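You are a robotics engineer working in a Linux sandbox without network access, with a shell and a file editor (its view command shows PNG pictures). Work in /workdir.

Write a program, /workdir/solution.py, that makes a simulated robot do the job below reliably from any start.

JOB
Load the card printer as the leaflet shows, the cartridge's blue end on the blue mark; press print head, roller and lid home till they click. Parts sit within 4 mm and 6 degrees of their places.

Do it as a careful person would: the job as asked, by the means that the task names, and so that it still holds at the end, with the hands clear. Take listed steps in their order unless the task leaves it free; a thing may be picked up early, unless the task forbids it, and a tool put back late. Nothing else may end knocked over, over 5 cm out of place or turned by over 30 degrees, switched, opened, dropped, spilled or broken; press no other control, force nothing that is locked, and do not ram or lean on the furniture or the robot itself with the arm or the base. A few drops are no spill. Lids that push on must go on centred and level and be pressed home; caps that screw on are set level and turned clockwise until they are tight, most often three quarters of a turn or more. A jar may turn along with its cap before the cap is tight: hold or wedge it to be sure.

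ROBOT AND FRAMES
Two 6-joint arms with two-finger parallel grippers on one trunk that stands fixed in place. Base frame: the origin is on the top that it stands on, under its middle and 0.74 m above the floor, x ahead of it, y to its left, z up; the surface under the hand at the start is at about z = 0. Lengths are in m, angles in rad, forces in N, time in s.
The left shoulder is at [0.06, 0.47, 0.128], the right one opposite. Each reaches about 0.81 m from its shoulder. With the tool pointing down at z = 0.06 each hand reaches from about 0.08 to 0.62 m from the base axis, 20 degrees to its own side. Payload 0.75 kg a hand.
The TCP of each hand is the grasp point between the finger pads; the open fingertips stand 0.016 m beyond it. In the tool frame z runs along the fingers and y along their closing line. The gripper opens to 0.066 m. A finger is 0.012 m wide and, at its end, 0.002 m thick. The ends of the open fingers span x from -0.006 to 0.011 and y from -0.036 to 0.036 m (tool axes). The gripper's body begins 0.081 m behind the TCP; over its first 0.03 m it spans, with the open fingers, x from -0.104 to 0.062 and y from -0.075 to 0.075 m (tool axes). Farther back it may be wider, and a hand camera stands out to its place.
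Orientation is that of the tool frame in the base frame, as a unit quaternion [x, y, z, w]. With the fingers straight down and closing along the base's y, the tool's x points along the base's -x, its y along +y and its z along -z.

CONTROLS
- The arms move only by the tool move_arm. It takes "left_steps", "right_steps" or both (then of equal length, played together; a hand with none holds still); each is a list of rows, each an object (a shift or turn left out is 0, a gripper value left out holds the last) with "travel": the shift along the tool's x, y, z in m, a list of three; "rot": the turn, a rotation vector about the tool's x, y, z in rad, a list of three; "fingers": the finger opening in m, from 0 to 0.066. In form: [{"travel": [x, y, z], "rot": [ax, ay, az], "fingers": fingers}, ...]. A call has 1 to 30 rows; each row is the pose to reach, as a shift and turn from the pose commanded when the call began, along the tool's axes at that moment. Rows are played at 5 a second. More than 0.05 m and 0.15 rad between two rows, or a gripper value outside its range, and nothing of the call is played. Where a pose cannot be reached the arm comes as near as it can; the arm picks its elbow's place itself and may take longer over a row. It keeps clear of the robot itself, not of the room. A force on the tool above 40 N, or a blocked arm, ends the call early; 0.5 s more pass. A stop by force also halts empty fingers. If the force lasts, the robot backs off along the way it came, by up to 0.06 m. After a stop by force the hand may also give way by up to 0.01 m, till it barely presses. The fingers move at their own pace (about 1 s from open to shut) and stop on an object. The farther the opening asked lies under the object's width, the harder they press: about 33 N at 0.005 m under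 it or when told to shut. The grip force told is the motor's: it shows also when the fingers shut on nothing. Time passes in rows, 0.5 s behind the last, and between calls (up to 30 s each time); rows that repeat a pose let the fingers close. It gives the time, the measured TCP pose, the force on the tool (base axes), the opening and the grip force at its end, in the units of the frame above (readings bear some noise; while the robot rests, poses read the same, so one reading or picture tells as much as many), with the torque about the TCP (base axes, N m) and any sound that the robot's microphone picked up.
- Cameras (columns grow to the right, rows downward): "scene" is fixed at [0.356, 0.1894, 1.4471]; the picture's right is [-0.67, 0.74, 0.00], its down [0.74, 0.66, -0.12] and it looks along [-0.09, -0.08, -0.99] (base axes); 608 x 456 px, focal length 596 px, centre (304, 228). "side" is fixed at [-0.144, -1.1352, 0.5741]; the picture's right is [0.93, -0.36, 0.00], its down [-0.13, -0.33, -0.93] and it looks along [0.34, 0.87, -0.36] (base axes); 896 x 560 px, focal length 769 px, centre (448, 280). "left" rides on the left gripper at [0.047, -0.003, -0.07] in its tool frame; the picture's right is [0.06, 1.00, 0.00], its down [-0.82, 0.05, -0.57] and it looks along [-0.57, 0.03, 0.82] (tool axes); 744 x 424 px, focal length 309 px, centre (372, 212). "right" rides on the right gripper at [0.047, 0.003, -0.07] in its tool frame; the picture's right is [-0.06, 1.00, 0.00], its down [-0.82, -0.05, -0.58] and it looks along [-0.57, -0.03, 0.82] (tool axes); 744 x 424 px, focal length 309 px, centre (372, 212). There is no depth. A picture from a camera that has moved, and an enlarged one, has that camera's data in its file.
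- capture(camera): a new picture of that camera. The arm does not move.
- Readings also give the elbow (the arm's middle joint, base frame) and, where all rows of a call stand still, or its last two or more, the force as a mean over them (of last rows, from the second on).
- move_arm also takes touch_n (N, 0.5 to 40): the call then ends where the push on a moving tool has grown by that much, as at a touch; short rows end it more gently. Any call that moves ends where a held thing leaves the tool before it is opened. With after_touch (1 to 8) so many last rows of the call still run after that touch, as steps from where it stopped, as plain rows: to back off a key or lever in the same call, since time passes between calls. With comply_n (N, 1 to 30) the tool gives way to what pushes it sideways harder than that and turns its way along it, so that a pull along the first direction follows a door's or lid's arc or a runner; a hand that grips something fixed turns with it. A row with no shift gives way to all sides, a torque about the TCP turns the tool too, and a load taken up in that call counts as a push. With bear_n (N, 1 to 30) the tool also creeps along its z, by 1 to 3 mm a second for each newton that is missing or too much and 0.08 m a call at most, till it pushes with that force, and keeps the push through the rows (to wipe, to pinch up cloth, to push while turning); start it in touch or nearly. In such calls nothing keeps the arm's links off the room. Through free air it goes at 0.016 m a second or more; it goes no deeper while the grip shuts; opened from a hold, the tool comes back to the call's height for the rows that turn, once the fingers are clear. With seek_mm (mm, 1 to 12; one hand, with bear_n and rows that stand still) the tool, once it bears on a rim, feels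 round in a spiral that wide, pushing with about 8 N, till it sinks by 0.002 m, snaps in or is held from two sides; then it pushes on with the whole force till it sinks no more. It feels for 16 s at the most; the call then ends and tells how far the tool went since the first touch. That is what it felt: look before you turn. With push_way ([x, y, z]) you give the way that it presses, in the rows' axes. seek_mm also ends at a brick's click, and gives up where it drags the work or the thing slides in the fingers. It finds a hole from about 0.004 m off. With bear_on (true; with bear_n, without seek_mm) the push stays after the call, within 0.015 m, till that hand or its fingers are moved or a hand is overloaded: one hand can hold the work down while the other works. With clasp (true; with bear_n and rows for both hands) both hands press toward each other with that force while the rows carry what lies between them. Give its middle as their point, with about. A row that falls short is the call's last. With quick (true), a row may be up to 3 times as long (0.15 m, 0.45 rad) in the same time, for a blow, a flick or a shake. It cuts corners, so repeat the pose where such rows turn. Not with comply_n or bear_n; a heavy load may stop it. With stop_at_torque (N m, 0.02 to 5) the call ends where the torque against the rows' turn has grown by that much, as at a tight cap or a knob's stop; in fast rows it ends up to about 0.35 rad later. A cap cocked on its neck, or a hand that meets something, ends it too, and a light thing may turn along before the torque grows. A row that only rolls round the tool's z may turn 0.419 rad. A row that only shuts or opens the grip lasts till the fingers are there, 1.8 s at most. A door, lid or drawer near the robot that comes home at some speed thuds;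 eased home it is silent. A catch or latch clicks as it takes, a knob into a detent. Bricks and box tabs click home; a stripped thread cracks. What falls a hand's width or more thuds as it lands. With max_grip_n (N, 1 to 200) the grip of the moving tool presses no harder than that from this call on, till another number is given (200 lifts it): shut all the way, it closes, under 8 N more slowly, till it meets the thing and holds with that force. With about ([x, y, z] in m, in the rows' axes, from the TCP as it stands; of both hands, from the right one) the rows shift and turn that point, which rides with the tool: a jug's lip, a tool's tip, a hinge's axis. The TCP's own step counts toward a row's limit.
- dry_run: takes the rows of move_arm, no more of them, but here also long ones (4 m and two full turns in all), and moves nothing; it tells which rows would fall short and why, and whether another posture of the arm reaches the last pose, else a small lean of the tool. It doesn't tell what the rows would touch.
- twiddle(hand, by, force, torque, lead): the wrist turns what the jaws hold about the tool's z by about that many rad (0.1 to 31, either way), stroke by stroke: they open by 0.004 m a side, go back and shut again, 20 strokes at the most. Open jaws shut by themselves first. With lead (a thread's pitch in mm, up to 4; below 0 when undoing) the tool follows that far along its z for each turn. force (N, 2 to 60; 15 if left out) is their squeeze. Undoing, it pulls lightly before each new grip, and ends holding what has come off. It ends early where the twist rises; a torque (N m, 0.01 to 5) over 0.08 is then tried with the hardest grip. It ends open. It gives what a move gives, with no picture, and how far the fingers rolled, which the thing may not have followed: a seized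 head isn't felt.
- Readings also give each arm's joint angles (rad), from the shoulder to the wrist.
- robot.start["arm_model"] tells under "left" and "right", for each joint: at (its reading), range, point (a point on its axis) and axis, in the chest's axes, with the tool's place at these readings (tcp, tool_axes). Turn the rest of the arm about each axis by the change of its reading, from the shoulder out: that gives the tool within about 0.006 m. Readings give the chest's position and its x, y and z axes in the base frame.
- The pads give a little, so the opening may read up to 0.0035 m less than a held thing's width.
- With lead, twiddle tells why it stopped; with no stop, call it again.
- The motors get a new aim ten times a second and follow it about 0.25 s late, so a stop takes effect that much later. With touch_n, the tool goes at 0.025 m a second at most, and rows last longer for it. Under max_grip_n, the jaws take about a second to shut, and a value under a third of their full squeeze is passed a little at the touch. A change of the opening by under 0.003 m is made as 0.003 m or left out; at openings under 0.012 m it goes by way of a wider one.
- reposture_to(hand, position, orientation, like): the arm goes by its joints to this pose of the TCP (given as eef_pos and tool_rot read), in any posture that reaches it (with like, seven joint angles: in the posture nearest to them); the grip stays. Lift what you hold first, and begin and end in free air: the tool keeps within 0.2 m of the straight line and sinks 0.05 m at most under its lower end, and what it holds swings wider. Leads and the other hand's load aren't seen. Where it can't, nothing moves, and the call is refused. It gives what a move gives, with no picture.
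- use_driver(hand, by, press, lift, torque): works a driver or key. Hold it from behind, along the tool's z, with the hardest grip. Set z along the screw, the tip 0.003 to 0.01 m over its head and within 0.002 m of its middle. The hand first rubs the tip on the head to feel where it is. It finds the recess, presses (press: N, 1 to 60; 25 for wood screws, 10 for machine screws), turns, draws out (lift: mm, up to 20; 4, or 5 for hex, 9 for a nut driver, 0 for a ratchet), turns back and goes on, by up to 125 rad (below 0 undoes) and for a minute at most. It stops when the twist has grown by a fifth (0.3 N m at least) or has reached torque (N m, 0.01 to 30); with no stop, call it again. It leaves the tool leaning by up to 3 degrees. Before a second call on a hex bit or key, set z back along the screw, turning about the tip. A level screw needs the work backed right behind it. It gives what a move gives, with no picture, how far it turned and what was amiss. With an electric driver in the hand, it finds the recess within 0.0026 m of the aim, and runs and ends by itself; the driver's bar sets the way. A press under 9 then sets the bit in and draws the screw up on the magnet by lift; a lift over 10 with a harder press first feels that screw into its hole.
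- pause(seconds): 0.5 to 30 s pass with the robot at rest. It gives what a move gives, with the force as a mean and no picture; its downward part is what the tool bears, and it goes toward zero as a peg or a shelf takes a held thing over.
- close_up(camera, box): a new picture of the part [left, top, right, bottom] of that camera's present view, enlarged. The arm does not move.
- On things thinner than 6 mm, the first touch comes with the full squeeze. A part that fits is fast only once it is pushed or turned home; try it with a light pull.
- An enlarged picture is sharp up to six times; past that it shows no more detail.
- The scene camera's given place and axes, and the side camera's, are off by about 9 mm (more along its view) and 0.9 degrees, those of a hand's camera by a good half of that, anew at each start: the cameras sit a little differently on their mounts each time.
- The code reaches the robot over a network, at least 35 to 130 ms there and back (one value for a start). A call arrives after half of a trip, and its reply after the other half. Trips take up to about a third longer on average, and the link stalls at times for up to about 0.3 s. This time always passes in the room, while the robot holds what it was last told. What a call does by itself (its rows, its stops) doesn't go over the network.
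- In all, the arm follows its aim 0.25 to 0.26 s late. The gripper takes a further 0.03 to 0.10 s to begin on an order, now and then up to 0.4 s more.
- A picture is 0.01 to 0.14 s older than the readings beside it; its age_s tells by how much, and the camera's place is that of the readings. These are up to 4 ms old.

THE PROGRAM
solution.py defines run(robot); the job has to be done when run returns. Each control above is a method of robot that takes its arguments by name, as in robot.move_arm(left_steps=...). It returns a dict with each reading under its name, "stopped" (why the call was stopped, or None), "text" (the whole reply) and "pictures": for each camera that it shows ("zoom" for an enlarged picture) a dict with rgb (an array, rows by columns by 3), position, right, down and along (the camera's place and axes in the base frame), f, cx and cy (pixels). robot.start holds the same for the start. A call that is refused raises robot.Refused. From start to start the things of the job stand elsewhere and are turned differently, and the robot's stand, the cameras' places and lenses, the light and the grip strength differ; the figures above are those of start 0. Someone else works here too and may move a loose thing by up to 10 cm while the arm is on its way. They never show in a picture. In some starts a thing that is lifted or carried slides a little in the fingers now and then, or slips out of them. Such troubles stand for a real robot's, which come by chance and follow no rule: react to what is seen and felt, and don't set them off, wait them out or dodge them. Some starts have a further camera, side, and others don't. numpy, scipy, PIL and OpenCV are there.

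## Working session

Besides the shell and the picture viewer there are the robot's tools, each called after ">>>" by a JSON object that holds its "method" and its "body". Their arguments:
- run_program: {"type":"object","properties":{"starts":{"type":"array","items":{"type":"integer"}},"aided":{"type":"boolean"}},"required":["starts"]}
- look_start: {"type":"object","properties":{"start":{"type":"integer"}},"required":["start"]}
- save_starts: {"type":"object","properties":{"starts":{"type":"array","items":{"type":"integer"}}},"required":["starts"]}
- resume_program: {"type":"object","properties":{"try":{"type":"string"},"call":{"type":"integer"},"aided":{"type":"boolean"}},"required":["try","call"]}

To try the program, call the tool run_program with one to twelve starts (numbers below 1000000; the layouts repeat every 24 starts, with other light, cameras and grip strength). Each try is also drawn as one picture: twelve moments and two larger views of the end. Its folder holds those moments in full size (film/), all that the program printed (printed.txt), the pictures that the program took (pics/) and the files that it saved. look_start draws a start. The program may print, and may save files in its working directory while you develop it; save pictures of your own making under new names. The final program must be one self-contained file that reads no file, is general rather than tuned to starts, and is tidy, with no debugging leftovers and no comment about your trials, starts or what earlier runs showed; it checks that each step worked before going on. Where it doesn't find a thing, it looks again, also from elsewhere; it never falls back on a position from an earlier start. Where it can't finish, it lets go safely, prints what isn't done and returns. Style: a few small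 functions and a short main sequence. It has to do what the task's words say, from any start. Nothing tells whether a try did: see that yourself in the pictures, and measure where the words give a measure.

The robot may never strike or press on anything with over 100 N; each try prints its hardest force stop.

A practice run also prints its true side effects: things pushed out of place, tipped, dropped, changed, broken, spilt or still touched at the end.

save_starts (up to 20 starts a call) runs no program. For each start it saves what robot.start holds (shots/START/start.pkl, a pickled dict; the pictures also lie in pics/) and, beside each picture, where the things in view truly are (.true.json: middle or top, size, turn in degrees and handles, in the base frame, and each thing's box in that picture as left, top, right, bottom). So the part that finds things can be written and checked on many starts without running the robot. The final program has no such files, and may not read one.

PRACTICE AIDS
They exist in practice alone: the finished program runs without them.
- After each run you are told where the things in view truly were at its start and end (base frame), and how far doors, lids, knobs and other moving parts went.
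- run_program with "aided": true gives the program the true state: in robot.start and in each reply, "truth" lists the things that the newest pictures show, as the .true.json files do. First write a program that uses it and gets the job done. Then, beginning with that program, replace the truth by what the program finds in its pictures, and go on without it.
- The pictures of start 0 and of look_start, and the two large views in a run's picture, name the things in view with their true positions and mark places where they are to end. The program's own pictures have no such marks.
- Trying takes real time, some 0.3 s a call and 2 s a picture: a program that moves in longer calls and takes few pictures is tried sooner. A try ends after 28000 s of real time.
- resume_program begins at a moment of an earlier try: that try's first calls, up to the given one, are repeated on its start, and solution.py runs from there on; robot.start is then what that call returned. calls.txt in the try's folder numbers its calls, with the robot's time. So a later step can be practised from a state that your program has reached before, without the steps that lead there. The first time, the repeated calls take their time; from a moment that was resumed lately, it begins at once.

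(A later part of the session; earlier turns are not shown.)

```bash
cd /workdir && cat src/c_vision.py src/d_belief.py src/e_arm.py
```

```text
# ---------------------------------------------------------------- finding things in pictures

def table_colour(rgb, fallback):
    r, g, b = pixels = rgb[::3, ::3].reshape(-1, 3).T.astype(float)
    green = (g > 1.035 * r) & (g < 1.3 * r) & (g > 1.1 * b) & (g < 1.4 * b) & (g > 70) & (g < 245)
    return np.median(pixels[:, green], axis=1) if green.mean() > 0.06 else fallback


class View:
    """One picture of the named camera, made ready for matching. `free` marks what nothing hides."""

    def __init__(self, camera, rgb, f, centre, up, table, free=None):
        self.camera, self.rgb, self.f, self.centre, self.up, self.table = camera, rgb, f, np.array(centre), up, table
        self.free = np.ones(rgb.shape[:2], np.uint8) if free is None else free
        smooth = cv2.GaussianBlur(rgb.astype(np.float32), (0, 0), 0.7)
        self.tone = np.sqrt(smooth / 255 + 0.02)
        gains = np.array([0.87, 1, 0.89]) * table[1] / table
        glare = (smooth.max(2) > 232) & (smooth.min(2) > np.clip(1.2 * table[2], 195, 235))
        r, g, b = np.log(np.where(glare[..., None], 255, smooth * gains) + 10).transpose(2, 0, 1)
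        cues = (r - g, g - b, (r + g + b) / 3 - np.log(0.92 * table[1] + 10))
        self.colours = np.ones((BEHIND + 1,) + g.shape, np.float32)
        for layer, bounds in zip(self.colours, COLOURS.values()):
            for cue, (low, high), soft in zip(cues, bounds, (0.07, 0.07, 0.25)):
                layer *= np.clip(0.7 + np.minimum(cue - low, high - cue) / soft, 0, 1)
        self.smaller = {}

    def pixels(self, points):
        return self.centre + self.f * points[..., :2] / np.maximum(points[..., 2:], 1e-3)

    def rays(self, uv):
        return np.concatenate([(uv - self.centre) / self.f, np.ones_like(uv[..., :1])], -1)

    def at(self, uv):
        h, w = self.free.shape
        return np.round(uv[..., 1]).astype(int).clip(0, h - 1), np.round(uv[..., 0]).astype(int).clip(0, w - 1)

    def shows(self, uv, hidden_too=False):
        inside = (uv > 2).all(-1) & (uv < np.array(self.free.shape[::-1]) - 3).all(-1)
        return inside & (hidden_too | (self.free[self.at(uv)] > 0))

    def blank(self, points, grow=3):
        """Mark the outline of these points (camera frame) as hidden."""
        ahead, behind = points[points[:, 2] > 0.005], points[points[:, 2] <= 0.005]
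        if len(ahead) == 0:
            return
        cuts = [a + (b - a) * (a[2] - 0.005) / (a[2] - b[2]) for a in ahead for b in behind]
        hull = cv2.convexHull(self.pixels(np.array([*ahead, *cuts])).clip(-30000, 30000).astype(np.int32))
        cv2.fillConvexPoly(self.free, hull, 0)
        cv2.polylines(self.free, [hull], True, 0, 2 * grow)

    def shrunk(self, k):
        """This view at 1/k of its size, with a map of edges for each of eight directions."""
        if k not in self.smaller:
            h, w = np.array(self.free.shape) // k
            rgb, free = (cv2.resize(a[:h * k, :w * k], (w, h), interpolation=cv2.INTER_AREA)
                         for a in (self.rgb, self.free))
            small = View(self.camera, rgb, self.f / k, (self.centre + 0.5) / k - 0.5, self.up, self.table, free)
            gx, gy = cv2.Sobel(small.tone, -1, 1, 0) / 4, cv2.Sobel(small.tone, -1, 0, 1) / 4
            slopes = [norm(gx * np.cos(a) + gy * np.sin(a), axis=2) for a in np.arange(8) * np.pi / 8]
            clear = [(slopes[i] - slopes[i - 4] - 0.01).clip(0).astype(np.float32) for i in range(8)]
            small.edges = [cv2.GaussianBlur(cv2.dilate(g / (g + 0.04), np.ones((3, 3))), (0, 0), 0.8) for g in clear]
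            self.smaller[k] = small
        return self.smaller[k]


def seen_edges(shape, view, M, others=(), whole=False):
    """The shape's edge points that show at pose M (camera frame): points, pixels, normals, weights."""
    eye = inv(M)[:3, 3]
    points, sharp, along, weight = shape.outline(eye)
    ahead = apply(M, points)
    uv = view.pixels(ahead)
    k = np.flatnonzero((weight > 0) & (ahead[:, 2] > 0.02) & (whole | view.shows(uv)))
    k = k[shape.cast(eye, sharp[k], -0.25 * MM)[0] > 1]
    for other, B in others:
        k = k[other.cast(inv(B)[:3, 3], apply(inv(B), ahead[k]), MM)[0] > 1]
    step = unit(view.pixels(apply(M, points[k] + along[k] * MM)) - uv[k])
    return points[k], uv[k], step[:, ::-1] * [-1, 1], weight[k]


def shown(shape, view, M, others):
    """The share of a shape's edges that the view should show if it is at M."""
    if not view.shows(view.pixels(apply(M, shape.edges[::5, :3])), True).any():
        return 0.
    return seen_edges(shape, view, M, others)[3].sum() / (seen_edges(shape, view, M, (), True)[3].sum() + 1)


def tints_at(shape, view, M, uv, grow=0.):
    """The colours due at these pixels; a steep white face takes on the colour of what is around it."""
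    _, tints, axes = shape.cast(inv(M)[:3, 3], apply(inv(M), view.rays(uv)), grow)
    return np.where((tints == TINT['white']) & (abs(view.up @ M[:3, :3])[axes] < 0.4), ANY, tints)


def edge_candidates(shape, view, M, uv, normal, reach):
    """Across each edge point: the offsets (pixels) of the likeliest edges in the picture, and how likely they are."""
    steps = np.arange(-reach - 2, reach + 3)
    line = uv[:, None] + steps[:, None] * normal[:, None]
    beside = normal[:, None, ::-1] * [2, -2]
    tone = sum(cv2.remap(view.tone, (line + k * beside).astype(np.float32), None, cv2.INTER_LINEAR,
                         borderMode=cv2.BORDER_REPLICATE) for k in (-1, 0, 1)) / 3
    slope = norm(tone[:, 2:] - tone[:, :-2], axis=2)
    before, here, after = slope[:, :-2], slope[:, 1:-1], slope[:, 2:]
    peak = (here >= before) & (here > after)
    offsets = steps[2:-2] + peak * 0.5 * (after - before) / np.maximum(2 * here - before - after, 1e-6)
    a, b = (tints_at(shape, view, M, uv + k * normal)[:, None] for k in (-2, 2))
    rows, columns = view.at(line)
    like_a, like_b = view.colours[a, rows, columns], view.colours[b, rows, columns]
    side_a = np.where((a >= ANY) & (b < ANY), 1 - 0.8 * like_b[:, :-4], like_a[:, :-4])
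    side_b = np.where((b >= ANY) & (a < ANY), 1 - 0.8 * like_a[:, 4:], like_b[:, 4:])
    likely = peak * ((here - 0.012) / (here + 0.03)).clip(0) * (0.35 + 0.65 * side_a) * (0.35 + 0.65 * side_b)
    best = np.argsort(-likely, axis=1)[:, :5]
    return np.take_along_axis(offsets, best, 1), np.take_along_axis(likely, best, 1), np.where(a == b, 0.5, 1)[:, 0]


def fit(shape, view, M, prior, doubt, others, reaches):
    """Lay the shape's edges on the picture's, from pose M (camera frame); `doubt` is the covariance of the prior pose.

    Gives the pose, a score and the information that the picture holds on the pose.
    """
    stiff, random = inv(doubt), np.random.default_rng(0)
    for reach in reaches:
        points, uv, normal, weight = seen_edges(shape, view, M, others)
        if len(points) < 12:
            return M, 0., 0 * stiff
        offsets, likely, worth = edge_candidates(shape, view, M, uv, normal, reach)
        weight = weight * worth
        ahead = apply(M, points)
        push = np.c_[normal, -(normal * ahead[:, :2]).sum(1) / ahead[:, 2]] * view.f / ahead[:, 2:] @ M[:3, :3]
        J, away = np.c_[push, np.cross(points, push)], untwist(inv(prior) @ M)
        weight *= min(1, 60 / weight.sum())
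        spread = np.linalg.cholesky(inv(J.T @ J / len(J) * 6 / (0.45 * reach) ** 2 + stiff))
        x = random.normal(size=(40 if reach > 3 else 1, 6)) @ spread.T
        x[0] = 0
        for blur in np.r_[np.geomspace(max(0.25 * reach, 0.8), 0.8, 7), 0.8]:
            match = likely * np.exp(-0.5 * ((offsets - (x @ J.T)[..., None]) / blur) ** 2)
            share = weight[:, None] * match / (match.sum(2, keepdims=True) + 0.15) / blur ** 2
            H = (J.T * share.sum(2)[:, None]) @ J + stiff
            x = np.linalg.solve(H, ((share * offsets).sum(2) @ J - stiff @ away)[..., None])[..., 0]
        best = np.argmax(0.5 * np.log(match.sum(2) + 0.15) @ weight - 0.5 * ((x + away) @ stiff * (x + away)).sum(1))
        M = M @ twist(x[best])
    return M, match[best].max(1) @ weight / weight.sum(), H[best] - stiff


def apparent_size(shape, view, M):
    return min(norm(np.diff(shape.bounds(), axis=0)) * view.f / norm(apply(M, shape.bounds().mean(0))), 500)


def slide(shape, view, M, radius, others=(), behind='table'):
    """Slide the shape's picture at pose M by up to `radius` (m at its distance): the best score and pixel shift."""
    k = max(1, int(apparent_size(shape, view, M) / 70))
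    small = view.shrunk(k)
    r = int(min(radius * small.f / max(apply(M, shape.bounds().mean(0))[2], 0.05), 60)) + 1
    _, uv, normal, weight = seen_edges(shape, small, M, others, True)
    near = np.flatnonzero((uv > -r).all(1) & (uv < np.array(small.free.shape[::-1]) + r).all(1))
    uv, normal, weight = (a[near[::1 + len(near) // 300]] for a in (uv, normal, weight))
    if len(uv) < 12:
        return -1., np.zeros(2)
    spots = np.vstack([uv + s * normal for s in (-2.5, 2.5)] + [uv[::2] + s * normal[::2] for s in (-7, 7)])
    tints = tints_at(shape, small, M, spots)
    tints[tints == BEHIND] = TINT[behind]
    bins = np.round(np.arctan2(normal[:, 1], normal[:, 0]) / np.pi * 8).astype(int) % 8
    layers = [(small.edges[b], uv[bins == b], weight[bins == b] / weight.sum(), 0.3) for b in set(bins)]
    groups = set(tints) - {ANY}
    layers += [(small.colours[t], spots[tints == t], np.full((tints == t).sum(), 1 / (tints == t).sum() / len(groups)),
                0.5 if t == TINT[behind] else 0.25) for t in groups]
    low = np.floor(spots.min(0)).astype(int) - r - 1
    extent = tuple(int(v) for v in np.ceil(spots.max(0)).astype(int) + r + 2 - low)
    window = np.float32([[1, 0, -low[0]], [0, 1, -low[1]]])
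    free = cv2.warpAffine(small.free, window, extent) > 0
    total = 0
    for layer, where, share, unseen in layers:
        layer = np.where(free, cv2.warpAffine(layer, window, extent), np.float32(unseen))
        for (u, v), s in zip(np.round(where).astype(int) - low - r, share.astype(np.float32)):
            total = total + s * layer[v:v + 2 * r + 1, u:u + 2 * r + 1]
    v, u = np.unravel_index(total.argmax(), total.shape)
    return total[v, u] / 2, k * np.array([u - r, v - r], float)


def nudged(shape, view, M, doubt, by):
    """The likeliest pose whose picture lies `by` pixels from that of pose M."""
    middle = shape.bounds().mean(0)
    goal = view.pixels(apply(M, middle)) + by
    for _ in range(2):
        here = view.pixels(apply(M, middle))
        J = np.array([view.pixels(apply(M @ twist(x), middle)) - here for x in np.eye(6) * 1e-5]).T * 1e5
        M = M @ twist(doubt @ J.T @ np.linalg.solve(J @ doubt @ J.T + np.eye(2), goal - here))
    return M


def guesses_around(shape, M, doubt):
    """Poses near M, so spread that one of them looks like the true one but for a shift across the picture."""
    middle, steps = shift(*shape.bounds().mean(0)), np.zeros((4, 6))
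    doubt, ahead = adjoint(inv(middle)) @ doubt @ adjoint(inv(middle)).T, (M @ middle)[:3, 3]
    steps[0, :3], steps[1:, 3:] = ahead @ M[:3, :3] / (0.08 * ahead @ ahead), np.eye(3) / (6 * DEG)
    variances, axes = np.linalg.eigh(steps @ doubt @ steps.T)
    grid = itertools.product(*(np.arange(-n, n + 1) for n in (1.5 * np.sqrt(variances)).astype(int)))
    return [M @ middle @ twist(doubt @ steps.T @ axes @ (k / variances)) @ inv(middle)
            for k in grid if np.square(k) @ (1 / variances) < 2.3]


def overlap(shape, view, M, seen, tints=range(BEHIND)):
    """A function that tells how well the shape's faces of these colours, at a pose near M, cover the map `seen`."""
    outline = view.pixels(apply(M, shape.edges[:, :3])).clip(0, view.free.shape[::-1])
    step = apparent_size(shape, view, M) / 90
    uv = np.mgrid[tuple(slice(a - 40, b + 40, step) for a, b in zip(outline.min(0), outline.max(0)))].T
    uv = (uv + np.random.default_rng(0).uniform(0, step, uv.shape)).reshape(-1, 2)
    uv = uv[view.shows(uv)]
    seen = seen[view.at(uv)]

    def share(M):
        due = np.isin(tints_at(shape, view, M, uv, -0.4 * MM), tints)
        return seen @ due / (np.maximum(seen, due).sum() + 20)
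    return share


def search(shape, view, guesses, doubt, others=(), behind='table', bonus=lambda M: 0):
    """The best match near any of the guessed poses (camera frame): its score, pose and information."""
    lever = adjoint(shift(*-shape.bounds().mean(0)))[:3]
    radius = 2 * np.sqrt(np.linalg.eigvalsh(lever @ doubt @ lever.T)[-1])
    slid = [(*slide(shape, view, M, radius, others, behind), M) for M in guesses]
    found = []
    for _, by, M in sorted(slid, key=lambda item: -item[0] - bonus(item[2]))[:3 + len(slid) // 40]:
        reach = int(np.clip(apparent_size(shape, view, M) / 18, 4, 14))
        M, edges, information = fit(shape, view, nudged(shape, view, M, doubt, by), M, doubt, others, (reach, reach, 4, 3))
        found.append((0.5 * edges + 0.5 * slide(shape, view, M, 0, others, behind)[0], M, information))
    return max(found, key=lambda item: item[0] + bonus(item[1]))
# ---------------------------------------------------------------- where everything is

class Belief:
    """A Kalman filter over a tree of frames: the things, the cameras, and the errors of the arms' readings."""

    SLACK, BLUR = spreads(0.7, 0.15), spreads(0.4, 0.2)

    def __init__(self):
        self.parent, self.local, self.slot, self.readings, self.offsets = {}, {}, {}, {}, {}
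        self.P = np.zeros((0, 0))

    def put(self, name, parent, local, sigma):
        """Set a frame anew in its parent; `sigma` holds its doubt in the parent's axes."""
        if name not in self.slot:
            self.slot[name], self.P = slice(len(self.P), len(self.P) + 6), np.pad(self.P, (0, 6))
        k, axes = self.slot[name], np.kron(np.eye(2), local[:3, :3])
        self.parent[name], self.local[name] = parent, local
        self.P[k], self.P[:, k] = 0, 0
        self.P[k, k] = axes.T @ np.diag(np.square(sigma)) @ axes

    def loosen(self, name, sigma, pivot=EYE):
        """Allow for a frame having moved by about `sigma`, in the axes of a pivot that is given in its own."""
        self.P[self.slot[name], self.slot[name]] += adjoint(pivot) * np.square(sigma) @ adjoint(pivot).T

    def add_arm(self, hand, q, camera):
        self.put(hand + ' base', None, EYE, spreads((5, 4, 2), 0.2))
        self.put(hand + ' joints', None, EYE, [0.018, 0.008, 0.01, 0.045, 0.025, 0.035])
        self.put(hand, hand + ' base', EYE, self.SLACK)
        self.put(hand + ' camera', hand, inv(tool_pose(SIDE[hand], q)) @ camera, np.zeros(6))
        self.loosen(hand + ' camera', spreads((3.5, 3.5, 7), 0.5))
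        self.readings[hand], self.offsets[hand] = q, np.zeros(6)

    def read(self, hand, q):
        """Take new joint readings; what was known of the hand's slack fades with the way gone."""
        kept, k = np.exp(-norm(q - self.readings[hand]) / 0.6), self.slot[hand]
        self.readings[hand], self.local[hand] = q, twist(kept * untwist(self.local[hand]))
        self.P[k] *= kept
        self.P[:, k] *= kept
        self.P[k, k] += np.diag((1 - kept ** 2) * self.SLACK ** 2)

    def locate(self, name):
        """A frame's pose in the base frame, and how the errors shift and turn it there."""
        if name is None:
            return EYE, np.zeros((6, len(self.P)))
        T, G = self.locate(self.parent[name])
        if name in SIDE:
            q = self.readings[name] + self.offsets[name]
            G[:, self.slot[name + ' joints']] = adjoint(T) @ jacobian(SIDE[name], q)
            T = T @ tool_pose(SIDE[name], q)
        T = T @ self.local[name]
        G[:, self.slot[name]] = adjoint(T)
        return T, G

    def pose(self, name):
        return self.locate(name)[0]

    def relate(self, name, frame):
        """A frame's pose in another, and how the errors move it there, in its own axes."""
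        (T, G), (C, F) = self.locate(name), self.locate(frame)
        return inv(C) @ T, adjoint(inv(T)) @ (G - F)

    def expect(self, name, frame):
        M, J = self.relate(name, frame)
        return M, J @ self.P @ J.T

    def learn(self, name, camera, M, information, blur=1, limit=30):
        """Take in a pose that a camera saw, unless it is too unlikely."""
        expected, J = self.relate(name, camera)
        news = untwist(inv(expected) @ M)
        blur = np.diag((blur * self.BLUR) ** 2 + (0.05 * np.repeat([norm(news[:3]), norm(news[3:])], 3)) ** 2)
        W = information @ inv(np.eye(6) + (blur + J @ self.P @ J.T) @ information)
        self.surprise = news @ W @ news
        if self.surprise > limit:
            return False
        gain = self.P @ J.T @ W
        self.P = self.P - gain @ J @ self.P
        self.P, change = (self.P + self.P.T) / 2, gain @ news
        for frame, k in self.slot.items():
            self.local[frame] = self.local[frame] @ twist(change[k])
        for hand in SIDE:
            self.offsets[hand] = self.offsets[hand] + change[self.slot[hand + ' joints']]
        return True

    def posture(self, hand, T):
        """The joint readings at which the tool is truly at T."""
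        T = inv(self.local[hand + ' base']) @ T @ inv(self.local[hand])
        return joint_angles(SIDE[hand], T) - self.offsets[hand]

    def tool(self, hand, q):
        return self.local[hand + ' base'] @ tool_pose(SIDE[hand], q + self.offsets[hand]) @ self.local[hand]
# ---------------------------------------------------------------- moving a soft arm

class Trouble(Exception):
    """A step did not work, and can be tried again; `blame` is how much that speaks against the grasp."""

    def __init__(self, what, blame=1.):
        super().__init__(what)
        self.blame = blame


class Hopeless(Exception):
    """The job cannot go on."""


YIELD = 1 / np.array([72, 255, 235, 65, 72, 12])
FRICTION = MM * np.array([4.5, 11, 7, 2, 1.5, 5.5])
OPEN, SLIP = 0.066, 0.15


def read_posture(reply, hand):
    T = shift(*reply[hand + '_eef_pos'])
    T[:3, :3] = Rotation.from_quat(reply[hand + '_tool_rot']).as_matrix()
    return joint_angles(SIDE[hand], T)


def strides(side, a, b, step):
    """Postures from a (left out) to b, at most `step` apart in the tool's place and three times that in rad."""
    for n in itertools.count(1):
        postures = np.linspace(a, b, n + 1)
        poses = [tool_pose(side, q) for q in postures]
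        if max(norm(untwist(inv(A) @ B) / [1, 1, 1, 3, 3, 3]) for A, B in zip(poses, poses[1:])) < step:
            return list(postures[1:])


class Arm:
    """Commands joint postures ahead of sag and friction, and learns what its commands still miss by."""

    def __init__(self, robot, belief, hand):
        self.robot, self.belief, self.hand, self.side = robot, belief, hand, SIDE[hand]
        self.q = self.goal = read_posture(robot.start, hand)
        self.width, self.clicked, self.grasp, self.hold = robot.start[hand + '_width'], False, None, None
        self.way, self.doubt = np.zeros(6), 9.
        self.aim = self.order(self.q, 0)

    def order(self, q, push):
        """The command that holds posture q while the pads push down with `push` newtons."""
        tool, J = tool_pose(self.side, q), jacobian(self.side, q)
        loads = ((apply(tool, np.array([-0.01, 0, -0.16])), 9.5), ((tool @ PAD)[:3, 3], -push))
        torque = sum(J.T @ np.r_[0, 0, up, np.cross(point, [0, 0, up])] for point, up in loads)
        return q + FRICTION * self.way + YIELD * torque

    def follow(self, postures, push=0., free=True, **options):
        """Go through the postures; `free` says that nothing is touched at the end."""
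        orders, start = [self.aim], self.q
        for q, force in zip(postures, np.ones(len(postures)) * push):
            self.way = np.where(abs(q - self.goal) > 0.5 * MM, np.sign(q - self.goal), self.way)
            self.goal = q
            orders += strides(self.side, orders[-1], self.order(q, force), 0.032)
        for i in range(1, len(orders), 26):
            if self.play(orders[i:i + 26], **options):
                self.goal, self.way, self.doubt = self.q, np.zeros(6), 9.
                self.aim = self.order(self.q, 0)
                why = self.reply['stopped']
                raise Trouble(f'the {self.hand} arm was stopped: {why}', SLIP if 'left the tool' in why else 1)
        self.doubt += 0.5 + 2 * norm(self.q - start)
        if free:
            self.doubt /= 1 + self.doubt
            self.aim = self.aim + self.doubt * (self.order(self.q, 0) - self.aim)

    def play(self, orders, fingers=None, **options):
        back = inv(tool_pose(self.side, self.aim))
        steps = [untwist(back @ tool_pose(self.side, q)) for q in orders]
        rows = [{'travel': list(x[:3]), 'rot': list(x[3:])} | ({} if fingers is None else {'fingers': fingers})
                for x in steps]
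        self.reply = self.robot.move_arm(**{self.hand + '_steps': rows}, **options)
        self.aim, self.q = orders[-1], read_posture(self.reply, self.hand)
        self.width = self.reply[self.hand + '_width']
        self.clicked |= bool(re.search('heard:.*(snap|click)', self.reply['text']))
        self.belief.read(self.hand, self.q)
        return self.reply['stopped']

    def grip(self, opening, **options):
        before = np.inf
        while abs(self.width - opening) > 1.5 * MM and abs(self.width - before) > 0.3 * MM:
            before = self.width
            self.play([self.aim] * 3, fingers=opening, **options)

    def line(self, T, step=0.015, **options):
        """Take the tool straight to T."""
        A = self.belief.tool(self.hand, self.goal)
        n = 1 + int(norm(gap(A, T) / [1, 1, 1, 3, 3, 3]) / step)
        self.follow([self.belief.posture(self.hand, between(A, T, min(i / n, 1))) for i in range(1, n + 2)], **options)

    def settle(self, T, tolerance, start, tries=6):
        """Come from `start` to T with all joints on the move, again and again till the tool rests close enough."""
        way = unit(gap(start, T)[:3])
        for _ in range(tries):
            goal = self.belief.posture(self.hand, T)
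            back = self.belief.posture(self.hand, start) - goal
            run_up = np.where(back < 0, -1, 1) * (0.012 - abs(back)).clip(0)
            self.follow([goal + a * back + b * run_up for a, b in ((1, 1), (1, 1), (0.8, 0.5), (0.6, 0), (0.3, 0), (0, 0), (0, 0))])
            miss = gap(self.belief.tool(self.hand, self.q), T)[:3]
            if norm(miss * [1, 1, 0.5]) < tolerance or miss @ way > 5 * MM:
                break

    def holds(self, thickness):
        return abs(self.width + 0.8 * MM - thickness) < min(3 * MM, 0.45 * thickness)
```

```bash
cd /workdir && cat src/f_look.py
```

```text
# ---------------------------------------------------------------- looking

POOR, GOOD, CLEAR, SURE = 0.3, 0.4, 0.68, {name: 0.5 for name in SHAPES} | {'printer': 0.43, 'leaflet': 0.66}
RESTING, FALLEN, HELD = spreads((20, 20, 0.2), (0.1, 0.1, 8)), spreads(7, 8), spreads((1.2, 0.4, 1.5), (0.6, 1.3, 0.6))


def camera_pose(picture):
    T = shift(*picture['position'])
    T[:3, :3] = Rotation.from_matrix(np.transpose([picture[k] for k in ('right', 'down', 'along')])).as_matrix()
    return T


def box_corners(shape):
    return corners(*shape.bounds().T / MM)


def on_table(T):
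    return T[2, 3] < 0.05


def nearest_rest(name, T):
    rests = [(rest @ turn(2, a), rarity) for rest, rarity in RESTS[name] for a in (0, np.pi)]
    return max(rests, key=lambda item: item[0][2, :3] @ T[2, :3])


def rested(name, T):
    """Pose T after the thing has come to rest on the table, in its nearest way."""
    rest = nearest_rest(name, T)[0]
    R = T @ inv(rest)
    return shift(*T[:2, 3]) @ turn(2, np.arctan2(R[1, 0] - R[0, 1], R[0, 0] + R[1, 1])) @ rest


def rarity_of(name, T):
    rest, rarity = nearest_rest(name, T)
    return rarity if rest[2, :3] @ T[2, :3] > np.cos(7 * DEG) else LEANING


def covariance(T, sigma):
    """A pose's doubt in its own axes, from its spreads in the base's."""
    axes = np.kron(np.eye(2), T[:3, :3])
    return axes.T * sigma ** 2 @ axes


class Witness:
    """A view in which a lost thing is looked for. A dropped part may lie in any way, and on other things."""

    def __init__(self, cell, name, view):
        self.name, self.shape, self.view, self.dropped = name, SHAPES.get(name), view, name in cell.dropped
        self.pose, self.hiders = cell.belief.pose(view.camera), cell.hiders(name, view)
        self.back, self.obstacles, self.first = inv(self.pose), obstacles_but(cell, name, *cell.lost), cell.first_witness

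    def strange(self):
        """A map of where the view shows neither the table, nor a known thing, nor what was there from the first."""
        view, size = self.view, self.view.free.shape[::-1]
        grid = np.mgrid[1:size[0]:3, 1:size[1]:3].T
        uv = grid.reshape(-1, 2).astype(float)
        usual = view.colours[TINT['table']][view.at(uv)]
        for (shape, M), grow in itertools.product(self.hiders + [(ROOM, self.back)], (0, 4 * MM)):
            tints = tints_at(shape, view, M, uv, grow)
            due = view.colours[(tints, *view.at(uv))] if self.dropped and shape is not SHAPES['leaflet'] else 1
            usual = np.maximum(usual, due * (tints != BEHIND))
        if self.first:
            rays = view.rays(uv) @ self.pose[:3, :3].T
            ground = self.pose[:3, 3] - rays * self.pose[2, 3] / rays[:, 2:].clip(None, -0.01)
            uv = self.first.view.pixels(apply(self.first.back, ground))
            clutter = cv2.dilate(self.first.strange * self.first.view.free, np.ones((7, 7)))
            usual = np.maximum(usual, np.where(self.first.view.shows(uv, True), clutter[self.first.view.at(uv)], 1))
        return cv2.resize(np.float32(1 - usual.reshape(grid.shape[:2])), size)

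    def spots(self):
        """Points in line with the places where the view has most of the thing's key colour."""
        view, size = self.view, self.shape.bounds()[1]
        if self.name not in SEATS:
            return [np.array([x, y, size[2] / 2]) for x in (0.35, 0.55) for y in (-0.12, 0.12)]
        grid = np.stack(np.meshgrid(np.arange(-0.1, 0.72, 0.003), np.arange(-0.63, 0.63, 0.003), [size[2] / 2]), -1)[:, :, 0]
        uv = view.pixels(apply(self.back, grid))
        amount = self.strange * view.colours[KEY_TINTS[self.name]].max(0).clip(0.3 * self.dropped)
        amount = cv2.GaussianBlur(amount[view.at(uv)] * view.shows(uv), (0, 0), size[0] / 0.006)
        peaks = np.argwhere((amount == cv2.dilate(amount, np.ones((15, 15)))) & (amount > 0.1))
        return [grid[i, j] for i, j in sorted(peaks, key=lambda p: -amount[tuple(p)])[:3]]

    def footholds(self, spot):
        """Where the thing may stand if its middle is in line with this spot."""
        eye, half = self.pose[:3, 3], np.array([0, 0, self.shape.bounds()[1, 2] / 2])
        heights = np.arange(0, 0.15 if self.dropped else MM, 3 * MM)[:, None]
        feet = eye + (spot - eye) * (heights + half[2] - eye[2]) / (spot[2] - eye[2]) - half
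        free = distances(self.obstacles, feet) > 0
        return feet[np.r_[True, free[1:] & ~free[:-1]]]

    def match(self, foot, ways):
        """How well the thing matches at best if it lies in one of these ways near that foothold: score, pose, doubt."""
        name, shape, level = self.name, self.shape, len(ways) == 1 and foot[2] < MM
        far = 400 * shape.bounds()[1, 0] + (16 if self.dropped else 6) if name in SEATS else 70
        doubt = covariance(ways[0], spreads((far, far, 4), (1, 1, 8)) if level else spreads(far, 8))
        angles = range(-30, 31, 10) if name == 'leaflet' else range(0, 360, 10 if level else 20)
        centred = [shift(*-apply(T, shape.bounds().mean(0))[:2]) @ T for T in ways]
        guesses = [self.back @ shift(*foot) @ turn(2, a * DEG) @ T for T in centred for a in angles]
        behind = None if foot[2] > MM or name == 'leaflet' else 'table'
        score, M, _ = search(shape, self.view, guesses, doubt, self.hiders, behind)
        return score * min(1, 0.3 + shown(shape, self.view, M, self.hiders)), self.pose @ M, doubt

    def judge(self, T, doubt):
        """A pose's score in this view, the share of the thing that shows, and the pose and its doubt after that."""
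        shape, view, M = self.shape, self.view, self.back @ T
        if shown(shape, view, M, self.hiders) < 0.1:
            return 0., 0., T, doubt
        score, M, information = search(shape, view, guesses_around(shape, M, doubt), doubt, self.hiders, None)
        return (score + 0.3 * (overlap(shape, view, M, self.strange)(M) - 0.6), shown(shape, view, M, self.hiders),
                self.pose @ M, inv(inv(doubt) + information) + np.diag(spreads(2, 1) ** 2))

    def best_pose(self, spot, last, earlier):
        """The thing's likeliest pose near a spot, with its score; `last` holds its last pose if that is near."""
        name, groups = self.name, ways_to_lie(self.name, self.dropped)
        found = [self.match(foot, ways) for foot in self.footholds(spot) for ways in groups]
        found.sort(key=lambda item: rarity_of(name, item[1]) - item[0])
        if not self.dropped:
            return found[0][0] - rarity_of(name, found[0][1]), found[0][1]
        judged = []
        for T, doubt in [(T, covariance(T, FALLEN)) for T in last] + [item[1:] for item in found[:12]]:
            scores = []
            for witness in [self] + earlier[-3:]:
                score, share, T, doubt = witness.judge(T, doubt)
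                scores.append((score, share))
            scores, shares = np.transpose(scores)
            judged.append((scores @ shares / max(shares.sum(), 0.7) * min(1, shares[0] / 0.25) - rarity_of(name, T), T))
        return max(judged, key=lambda item: item[0])


class Cell:
    """The robot, and what it knows of the things around it."""

    def __init__(self, robot):
        self.robot, self.belief, self.lost, self.unsighted = robot, Belief(), set(SHAPES), set(SIDE)
        self.tables, self.mounts, self.clicked = collections.defaultdict(lambda: np.array([136., 148, 122])), {}, set()
        self.dropped, self.first_witness = {}, None
        self.belief.put('scene camera', None, camera_pose(robot.start['pictures']['scene']), np.zeros(6))
        self.belief.loosen('scene camera', spreads((7, 7, 14), 0.9))
        for hand in SIDE:
            self.belief.add_arm(hand, read_posture(robot.start, hand), camera_pose(robot.start['pictures'][hand]))
            self.mounts[hand] = self.belief.local[hand + ' camera']
        self.arms = {hand: Arm(robot, self.belief, hand) for hand in SIDE}

    def known(self, *but):
        return [name for name in SHAPES if name in self.belief.slot and name not in but]

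    def lose(self, name):
        """Note that a thing is not where it was; a part may then lie in any way, and its witnesses are out of date."""
        self.lost.add(name)
        if name in SEATS:
            self.dropped[name] = []

    def busy(self):
        return [arm for arm in self.arms.values() if arm.grasp]

    def load_of(self, hand):
        return next((name for name in self.known() if self.belief.parent[name] == hand), None)

    def picture(self, camera, around=None, radius=0.):
        """A new view with the robot itself blanked out; the scene's can be enlarged around a place."""
        if around is None:
            shot = self.robot.capture(camera=camera)['pictures'][camera]
        else:
            whole, point = self.robot.start['pictures'][camera], apply(inv(self.belief.pose('scene camera')), around)
            size, middle = np.array(whole['rgb'].shape[1::-1]), np.array([whole['cx'], whole['cy']])
            half = size * np.clip(radius * whole['f'] / point[2] / size[1], 1 / 12, 0.45)
            middle = np.clip(middle + whole['f'] * point[:2] / point[2], half, size - half)
            shot = self.robot.close_up(camera=camera, box=[*middle - half, *middle + half])['pictures']['zoom']
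        view = View(camera + ' camera', shot['rgb'], shot['f'], (shot['cx'] - 0.5, shot['cy'] - 0.5), camera_pose(shot)[2, :3],
                    table_colour(shot['rgb'], self.tables[camera]))
        self.tables[camera] = view.table
        if camera in SIDE:
            self.belief.read(camera, joint_angles(SIDE[camera], camera_pose(shot) @ inv(self.mounts[camera])))
        if camera in self.unsighted and self.arms[camera].width > 0.06:
            self.sight_fingers(camera, view)
        back = inv(self.belief.pose(view.camera))
        for hand, arm in self.arms.items():
            pieces = arm_pieces(arm.side, self.belief.readings[hand] + self.belief.offsets[hand], arm.width)
            for piece in pieces[:4] if hand == camera else pieces:
                view.blank(apply(back @ self.belief.local[hand + ' base'], piece), int(view.f / 110) + 1)
        return view

    def sight_fingers(self, hand, view):
        """Find from the open fingers how the hand's camera truly sits."""
        M, doubt = self.belief.expect(hand, view.camera)
        guesses = [shift(z=depth * MM) @ M for depth in range(-24, 25, 4)]
        score, M, information = search(fingers_shape(self.arms[hand].width), view, guesses, 2 * doubt, behind=None)
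        if score > 0.56 and self.belief.learn(hand, view.camera, M, information):
            self.unsighted.discard(hand)

    def hiders(self, name, view):
        return [(SHAPES[other], self.belief.relate(other, view.camera)[0]) for other in self.known(name, *self.lost)]

    def sight(self, name, view):
        """Look for a thing where it is thought to be, and learn from what is seen."""
        shape, (M, doubt) = SHAPES[name], self.belief.expect(name, view.camera)
        doubt = 3 * doubt + np.diag(spreads(0.7, 0.3) ** 2)
        score, M, information = search(shape, view, guesses_around(shape, M, doubt), doubt, self.hiders(name, view),
                                       'table' if on_table(self.belief.pose(name)) else None)
        blur = 8 if name == 'leaflet' else 2 if view.camera == 'scene camera' else 1
        enough = SURE[name] if name in self.lost else GOOD if rarity_of(name, self.belief.pose(name)) <= USUAL else POOR
        return score > enough and self.belief.learn(name, view.camera, M, information, blur)

    def hold(self, name, arm, local):
        arm.hold = local
        self.belief.put(name, arm.hand, local, np.zeros(6))
        self.belief.loosen(name, HELD, inv(local) @ PAD)

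    def sight_load(self, name, arm, view):
        """See how a part sits in the fingers; it is taken to have slid or swung only where that fits clearly better."""
        shape, part = SHAPES[name], inv(PAD) @ arm.hold
        pads = self.belief.relate(arm.hand, view.camera)[0] @ PAD
        down = MM * unit((self.belief.pose(arm.hand) @ PAD)[2, :3] * [-1, 0, -1])
        if name in SMALL:
            explained = overlap(shape, view, pads @ part, view.colours[KEY_TINTS[name]].max(0), KEY_TINTS[name])
            mm = max(range(17), key=lambda mm: explained(pads @ shift(*mm * down) @ part) - 0.02 * (mm != 0) - 0.005 * mm)
            return self.hold(name, arm, PAD @ shift(*mm * down) @ part)

        def slip(M):
            return untwist(inv(pads) @ M @ inv(part)) * [1, 0, 1, 0, 1, 0]

        guesses = [pads @ shift(*mm * down) @ turn(1, degrees * DEG) @ part
                   for mm in range(-8, 17, 4) for degrees in range(-36, 37, 6)]
        doubt = adjoint(inv(part)) * HELD ** 2 @ adjoint(inv(part)).T
        score, M, information = search(shape, view, guesses, doubt, (), None, lambda M: -0.01 * abs(slip(M) / spreads(2, 1.1)).sum())
        if score > GOOD:
            self.hold(name, arm, PAD @ twist(slip(M) * (norm(slip(M) / HELD) > 2.5)) @ part)
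            self.belief.learn(name, view.camera, M, information)

    def taken(self, name, T):
        """Whether another thing already stands where this one would be."""
        middle = apply(T, SHAPES[name].bounds().mean(0))
        return any((np.diff(np.vstack([SHAPES[other].bounds(), apply(inv(self.belief.pose(other)), middle)])[[0, 2, 1]],
                            axis=0) > 0).all() for other in self.known(name, *self.lost))

    def finds(self, name, view):
        """A lost thing's best pose at each place that it may be, with the score and the witness of each."""
        whole, shape = Witness(self, name, view), SHAPES[name]
        spots, last = [(spot, []) for spot in whole.spots()], self.belief.pose(name) if name in self.known() else None
        if last is not None:
            middle = apply(last, shape.bounds().mean(0))
            aside = lambda spot: norm(np.cross(spot - middle, unit(middle - whole.pose[:3, 3])))
            spots = [(spot, [last] * int(aside(spot) < 0.03)) for spot, _ in spots]
            spots += [(middle, [last])] * all(aside(spot) > 0.01 for spot, _ in spots)
        for spot, known in spots:
            enlarge = view.camera == 'scene camera' and name in SEATS
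            witness = Witness(self, name, self.picture('scene', spot, 0.06 + shape.bounds().max())) if enlarge else whole
            score, T = witness.best_pose(spot, known, self.dropped.get(name))
            yield score, T, witness
            if witness.dropped and score > CLEAR:
                break

    def discover(self, names, view):
        """Look for lost things anywhere in the view; the best match has the first claim on a place."""
        finds = sorted((find for name in names for find in self.finds(name, view)), key=lambda find: -find[0])
        for name, witness in {witness.name: witness for _, _, witness in finds[::-1] if witness.dropped}.items():
            self.dropped[name].append(witness)
        for score, T, witness in finds:
            name = witness.name
            if name in self.lost and (score > GOOD if witness.dropped else score > SURE[name] and not self.taken(name, T)):
                if name in self.known():
                    T = min(twins(name, T), key=lambda T: norm(gap(self.belief.pose(name), T)))
                resting = not witness.dropped or near(T, rested(name, T), 10, 7)
                self.belief.put(name, None, *((rested(name, T), RESTING) if resting else (T, FALLEN / 2)))
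                self.lost.discard(name)
                if not self.sight(name, witness.view):
                    self.lost.add(name)

    def check_on(self, name, view):
        """Whether a thing is seen where it is thought to be; it is lost if it should show clearly and doesn't."""
        share = shown(SHAPES[name], view, self.belief.relate(name, view.camera)[0], self.hiders(name, view))
        if share > (0.1 if name == 'printer' else 0.25) and self.sight(name, view):
            self.lost.discard(name)
            return True
        if share > 0.7 and self.belief.parent[name] is None:
            self.lose(name)
        return False

    def look(self, camera, *wanted):
        """Take a picture, check on all things in it and search it for the wanted ones. Gives those that were seen."""
        view, load = self.picture(camera), self.load_of(camera)
        if load:
            self.sight_load(load, self.arms[camera], view)
        astray = self.lost.intersection(wanted, SEATS)
        seen = {name for name in self.known(*astray, *map(self.load_of, SIDE)) if self.check_on(name, view)}
        missing = self.lost.intersection(wanted)
        for group in (['printer'], ['leaflet'], SEATS):
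            self.discover([name for name in group if name in missing], view)
        return (seen | missing) - self.lost
```

```bash
cd /workdir && cat src/g_plan.py
```

```text
# ---------------------------------------------------------------- planning

Grasp = collections.namedtuple('Grasp', 'part hand tool thickness opening cost skews')
Move = collections.namedtuple('Move', 'grasp pick goal last')
Seat = collections.namedtuple('Seat', 'holder pose depth grip clicks')

# The parts in the leaflet's order: what takes each, where, how deep it goes in, the grip it bears, whether it clicks.
SEATS = {
    'head': Seat('printer', shift(0, HEAD_Y * MM, FLOOR * MM) @ turn(2, 90 * DEG), 7.2 * MM, 200, True),
    'roller': Seat('printer', shift(0, ROLLER_Y * MM, FLOOR * MM) @ turn(2, 90 * DEG), 7.2 * MM, 200, True),
    'cartridge': Seat('printer', shift(0, HEAD_Y * MM, FLOOR * MM), 11.4 * MM, 200, False),
    'lid': Seat('printer', shift(0, BAY * MM, 98.5 * MM), 6.5 * MM, 200, True),
    'hopper': Seat('printer', shift(0, TRAY_Y * MM, 60.3 * MM), 11.7 * MM, 22, False),
    'pack': Seat('hopper', shift(z=3 * MM), 53 * MM, 20, False),
    'weight': Seat('hopper', shift(z=33 * MM), 23 * MM, 200, False),
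}

# Where each can be held: the axis that the pads close along, their place and the thickness there (mm), and a cost.
CLOSING = {'x': turn(2, 90 * DEG) @ DOWN, 'y': DOWN, 'z': turn(0, -90 * DEG) @ DOWN}
HANDLES = {
    'head': [('x', (0, 0, 17), 12, 0), ('x', (0, 0, 22), 12, 0.4), ('y', (0, 0, 23.5), 28, 0.2), ('y', (0, 0, 27), 28, 0.7),
             ('z', (0, 0, 14.5), 29, 0.2), ('z', (0, 27, 7.1), 14.2, 0.8), ('y', (0, 0, 4.5), 60, 1.5), ('x', (0, 20, 4.5), 24, 1)],
    'roller': [('x', (0, 0, 30), 12, 0), ('x', (0, 0, 35), 12, 0.3), ('y', (0, 0, 31), 28, 0), ('y', (0, 0, 35), 28, 0.15),
               ('y', (0, 0, 39), 28, 0.4), ('z', (0, 29, 10.9), 21.8, 1.2), ('x', (0, 29, 17), 20, 1.2), ('x', (0, 31, 8), 20, 1.5)],
    'cartridge': [('y', (0, 0, 49), 12, 0), ('x', (0, 0, 49), 34, 0), ('y', (0, 0, 54), 12, 0.3), ('x', (0, 0, 54), 34, 0.3),
                  ('x', (36.5, 0, 6), 3, 1.5), ('z', (34, 45, 20.5), 41, 2)],
    'lid': [('x', (0, 0, 40), 12, 0), ('x', (0, 0, 45), 12, 0.3), ('y', (0, 0, 44), 60, 2), ('x', (66, 0, 13), 4, 1),
            ('x', (66, 60, 13), 4, 2), ('y', (0, 102, 13), 4, 1.5), ('y', (45, 102, 13), 4, 2), ('z', (60, 0, 16), 32, 2)],
    'hopper': [('y', (0, 45.5, 39), 3, 0), ('y', (10, 45.5, 44), 3, 0.5), ('x', (29.5, 31, 44), 3, 1), ('z', (21, 0, 1.5), 3, 1),
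               ('x', (0, 35, 12), 62, 2.5)],
    'pack': [('x', (0, 0, 17), 54, 0), ('x', (0, 28, 16), 54, 1), ('z', (16, 0, 15), 30, 0.7), ('z', (15, 30, 15), 30, 1)],
    'weight': [('x', (0, 0, 19), 12, 0), ('y', (0, 0, 19), 36, 0), ('x', (0, 8, 24), 12, 0.4), ('y', (0, 0, 24), 36, 0.3),
               ('y', (0, 0, 29), 36, 0.7), ('x', (0, 32, 5), 52, 1), ('z', (18, 0, 5), 10, 1), ('z', (0, 33, 5), 10, 1.2)],
}
LIFT, BACK = 0.065, shift(z=-0.06)
# In a tight place the hand may come in askew; the part then swings into line with the pads as they close.
SKEWS = [(PAD @ turn(0, roll * DEG) @ turn(2, spin * DEG) @ shift(z=-abs(roll) / 6 * MM) @ inv(PAD), abs(roll) / 6 + abs(spin) / 12)
         for roll in (0, -12, 12) for spin in (0, -20, 20)]
EASE = np.array([0.2, 0.2, 0.6, 0.3, 0.3, 0.3])
TABLE = MM * np.array([[(-2000, -2000, -500), (2000, 2000, 0)]])
BULK = {name: shape.boxes for name, shape in SHAPES.items()} | {'leaflet': MM * np.array([[(-153, -213, -200), (153, 213, 3)]])}


def cloud(piece, pitch):
    """Points all through a piece of eight corners."""
    points = piece.reshape(2, 2, 2, 3)
    for axis in range(3):
        a, b = np.moveaxis(points, axis, 0)
        points = np.linspace(a, b, 2 + int(norm(b - a, axis=-1).max() / pitch), axis=axis)
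    return points.reshape(-1, 3)


@functools.cache
def hand_cloud(mm, load=None, pitch=0.008):
    """Points of the fingers, the hand, the forearm and a load, each group with the clearance that it should have."""
    return [(np.vstack([cloud(piece, pitch) for piece in finger_pieces(mm * MM)]), 0.008),
            (np.vstack([cloud(piece, 0.02) for piece in HAND]), 0.018), (cloud(LIMBS[2][1], 0.035), 0.03),
            (cloud(box_corners(SHAPES[load]), 0.02) if load else np.zeros((0, 3)), 0.012)]


def distances(obstacles, points, far=0.06):
    least = np.full(len(points), far)
    for back, boxes in obstacles:
        p = apply(back, points)
        k = np.flatnonzero(((p > boxes.min((0, 1)) - far) & (p < boxes.max((0, 1)) + far)).all(1))
        least[k] = np.minimum(least[k], np.maximum(boxes[:, :1] - p[k], p[k] - boxes[:, 1:]).max(2).min(0))
    return least


def obstacles_but(cell, *names):
    return [(EYE, ROOM.boxes)] + [(inv(cell.belief.pose(name)), BULK[name]) for name in cell.known(*names)]


def clearance(cell, obstacles, hand, q, width, load=None):
    """How much room the arm has at a posture: 1 is enough, 0 is a touch."""
    belief = cell.belief
    frames = [belief.local[hand + ' base'] @ F for F in links(SIDE[hand], q + belief.offsets[hand])]
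    places = frames[-1], frames[-1], frames[2], frames[-1] @ belief.local.get(load, EYE)
    own = [(inv(frames[i]), piece[None, [0, -1]]) for i, piece in LIMBS[:2]]
    return min(distances(obstacles + own * (F is not frames[2]), apply(F, points)).min(initial=1) / wanted
               for F, (points, wanted) in zip(places, hand_cloud(round(width / MM), load)))


@functools.cache
def grasps_of(name):
    """All ways to take a part by a handle without touching the rest of it. Each part is the same turned half round."""
    grasps = {}
    for axis, (x, y, z), thickness, cost in HANDLES[name]:
        opening = min(round(OPEN / MM), thickness + 18)
        margin = min(2.5, (opening - thickness) / 2)

        def clear(T, *widths):
            return all(distances([(T, BULK[name])], points, 0.003).min() > (margin - 0.6) * MM
                       for mm in widths for points, _ in hand_cloud(mm, None, 0.004)[:2])

        for side, tilt, flip in itertools.product({y, -y} if x else {y}, range(0, 360, 10), (0, np.pi)):
            tool = shift(x * MM, side * MM, z * MM) @ CLOSING[axis] @ turn(1, tilt * DEG) @ turn(2, flip) @ inv(PAD)
            if clear(tool, opening, (opening + thickness) / 2 + margin, thickness + 2 * margin):
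                skews = [extra if clear(tool @ skew, opening) else np.inf for skew, extra in SKEWS]
                for T, hand in itertools.product((tool, turn(2, np.pi) @ tool), SIDE):
                    grasps[(hand, *T.round(5).flat)] = Grasp(name, hand, T, thickness * MM, opening * MM, cost, skews)
    return list(grasps.values())


def stops(T):
    """The tool's poses at a grasp, lifted from it, and drawn back from it."""
    return T, shift(z=LIFT) @ T, T @ BACK


def room_to_work(cell, obstacles, grasp, T):
    """The least clearance while a hand comes to tool pose T, grips and lifts."""
    return min(clearance(cell, obstacles, grasp.hand, cell.belief.posture(grasp.hand, V), width)
               for V, width in zip((T, *stops(T)), (grasp.thickness, grasp.opening, grasp.thickness, grasp.opening)))


def lean(T):
    return np.arccos(-T[..., 2, 2].clip(-1, 1))


def strain(cell, hand, T, opening, leeway=0.):
    """The cost of working at each tool pose in T, for being near the joints' limits or the table, or leaning."""
    cost, k = np.full(len(T), np.inf), np.flatnonzero(lean(T) < (75 + 100 * leeway) * DEG)
    body, tips = ((T[k, 2, :3] @ np.vstack(pieces).T).min(1) + T[k, 2, 3] + 0.1 * leeway
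                  for pieces in (HAND, finger_pieces(opening)))
    k, body = k[(body > 0.008) & (tips > 0.001)], body[(body > 0.008) & (tips > 0.001)]
    q = cell.belief.posture(hand, np.array(stops(T[k])))
    margin = np.minimum(q - LOWEST, HIGHEST - q) / EASE
    cost[k] = ((1 - margin).clip(0) ** 2).sum(2).T @ [1.5, 0.5, 0.5] + lean(T[k]) ** 2 + 3 * (1 - body / 0.02).clip(0) ** 2
    cost[k[margin.min((0, 2)) < -2 * leeway]] = np.inf
    return cost


def free_spots(cell, name, rests):
    """Poses on the table at which a part can be put down, and a cost for how cramped, far off or unsteady each is."""
    grid = np.array(list(itertools.product(np.arange(0.13, 0.54, 0.04), np.arange(-0.48, 0.49, 0.04), [0.])))
    room = distances(obstacles_but(cell, name), grid + [0, 0, 0.01], 0.25) - norm(SHAPES[name].bounds()[1, :2])
    cost = 0.01 / room.clip(0.001, 0.1) + 0.4 * norm(grid - cell.belief.pose(name)[:3, 3], axis=1)
    chosen = []
    for k in np.argsort(-room):
        if room[k] > 0.02 and all(norm(grid[k] - grid[j]) > 0.05 for j in chosen):
            chosen.append(k)
    spots = [(shift(*grid[k]) @ turn(2, a * DEG) @ rest, cost[k] + 30 * rarity)
             for k in chosen for a in range(0, 360, 30) for rest, rarity in rests]
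    return [pose for pose, _ in spots], np.array([cost for _, cost in spots])


def resting_place(cell, hand, name, opening):
    """Where the part in this hand is best put down; at worst it goes down as it hangs."""
    local, obstacles = cell.belief.local[name], obstacles_but(cell, name)
    spots, cost = free_spots(cell, name, RESTS[name] + [(lying(name, DOWN @ local), 0.2)])
    tools = spots @ inv(local)
    cost += strain(cell, hand, tools, opening) + 1.5 * norm(tools[:, :3, 3] - cell.belief.pose(hand)[:3, 3], axis=1)
    for k in np.argsort(cost)[:np.isfinite(cost).sum()]:
        if all(clearance(cell, obstacles, hand, cell.belief.posture(hand, T), opening) > 0.6 for T in stops(tools[k])):
            return spots[k]
    raise Hopeless(f'there is no room for the {name}')


def teetering(name):
    """Poses on an edge from which a part drops upright when it is let go."""
    size = SHAPES[name].bounds()[1]
    return [(lying(name, turn(axis, share * np.arctan2(size[1 - axis], 0.4 * size[2]))), share / 10)
            for axis in (0, 1) for share in (0.35, 0.65)]


def cheapest_moves(cost, final):
    """The cheapest chain of (pose, grasp) for picks and placings, from a first pose to one with a final cost.

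    Also gives for each first pose and grasp the cost of the best chain that begins so.
    """
    n, to_go, before = len(SKEWS), final, None
    while not np.array_equal(to_go, before):
        placed = (cost[n:] + to_go[n:, None]).min(0) + 1.5
        before, to_go = to_go, np.minimum(final, (cost + placed).min(1))
    chain, pose = [], to_go[:n].argmin()
    while to_go[pose] < final[pose]:
        grasp = (cost[pose] + placed).argmin()
        chain += [(pose, grasp), (pose := n + (cost[n:, grasp] + to_go[n:]).argmin(), grasp)]
    return chain, cost[:n] + placed


def plan(cell, name, failures):
    """How to take a part, and where to put it next: its seat, or a spot from which that can be reached."""
    here, grasps, obstacles, n = cell.belief.pose(name), grasps_of(name), obstacles_but(cell, name), len(SKEWS)
    seats = twins(name, cell.belief.pose(SEATS[name].holder) @ SEATS[name].pose)
    spots, spot_costs = free_spots(cell, name, [rest for rest in RESTS[name] if rest[1] <= STEADY * (here[2, 2] < 0.9)])
    edges, edge_costs = free_spots(cell, name, teetering(name) if here[2, 2] < 0.9 else [])
    poses, ends = np.array([here] * n + seats + spots + edges), n + np.arange(len(seats))
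    final = np.float32([np.inf] * n + [0] * len(seats) + [np.inf] * len(spots) + [11] * len(edges))

    def tools(grasp):
        T = poses @ grasp.tool
        T[:n] @= np.array([skew for skew, _ in SKEWS])
        return T

    def costs(grasp):
        T = tools(grasp)
        blame = sum(blame for failed, blame in failures if failed.hand == grasp.hand and near(failed.tool, grasp.tool, 3, 15))
        cost = strain(cell, grasp.hand, T, grasp.opening) + grasp.cost / 2 + blame
        cost[ends] = 2 * cost[ends] + (lean(T[ends]) / (32 * DEG)) ** 4
        return np.float32(cost + np.r_[grasp.skews, [0] * len(seats), spot_costs, edge_costs])

    cost, checked = np.array([costs(grasp) for grasp in grasps]).T, set()
    while True:
        chain, totals = cheapest_moves(cost, final)
        if checked.issuperset(chain):
            break
        firsts = [divmod(k, len(grasps)) for k in np.argsort(totals, axis=None)[:12 + len(checked)] if totals.flat[k] < np.inf]
        for pose, k in set(chain + firsts) - checked:
            room = room_to_work(cell, obstacles, grasps[k], tools(grasps[k])[pose])
            cost[pose, k] += 3 * max(0, 1 - room) ** 2 if room > 0.25 else np.inf
            checked.add((pose, k))
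    if not chain:
        return None
    (start, k), (goal, _) = chain[:2]
    return Move(grasps[k], grasps[k].tool @ SKEWS[start][0], poses[goal], goal in ends)


def travel(cell, arm, T):
    """Take the tool to T, over and round all that is in the way; a load is carried no higher than it has to be."""
    belief, hand, load = cell.belief, arm.hand, cell.load_of(arm.hand)
    obstacles, shoulder = obstacles_but(cell, load) + [(EYE, TABLE)], np.array([0.06, 0.47 * arm.side])
    a, b = arm.goal, belief.posture(hand, T).clip(LOWEST, HIGHEST)

    def via(share, height, reach, floor=True):
        V = belief.tool(hand, a + share * (b - a))
        out = V[:2, 3] - shoulder
        V[:3, 3] = *(shoulder + unit(out) * np.clip(norm(out), 0.2, reach)), max(V[2, 3] * floor, height)
        return belief.posture(hand, V).clip(LOWEST, HIGHEST)

    def risk(path):
        postures = [q for a, b in itertools.pairwise(path) for q in strides(arm.side, a, b, 0.03)]
        return sum(0.02 + 0.25 * bool(load) * tool_pose(arm.side, q)[2, 3]
                   + max(0, 1.8 - clearance(cell, obstacles, hand, q, arm.width, load)) ** 3 for q in postures)

    levels = ((0.13, 0.6), (0.16, 0.58), (0.19, 0.56), (0.22, 0.53), (0.25, 0.5), (0.3, 0.42), (0.3, 0.3))
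    paths = [[a, b]] + [[a, via(0, *level), via(1, *level), b] for level in levels]
    if load:
        low = belief.tool(hand, a)[2, 3], 0.6, False
        paths += [[a, via(share / 2, *low), via(share, *low), via(share + 0.15, *level), via(1, *level), b]
                  for share in (0.35, 0.6, 0.8) for level in levels[:5]]
    arm.follow([q for q in min(paths, key=risk)[1:] for _ in range(2)])


def park(cell, *arms):
    for arm in arms:
        T = shift(0.22, 0.5 * arm.side, 0.28) @ DOWN
        if norm(gap(cell.belief.tool(arm.hand, arm.goal), T)[:3]) > 0.03:
            travel(cell, arm, T)
```

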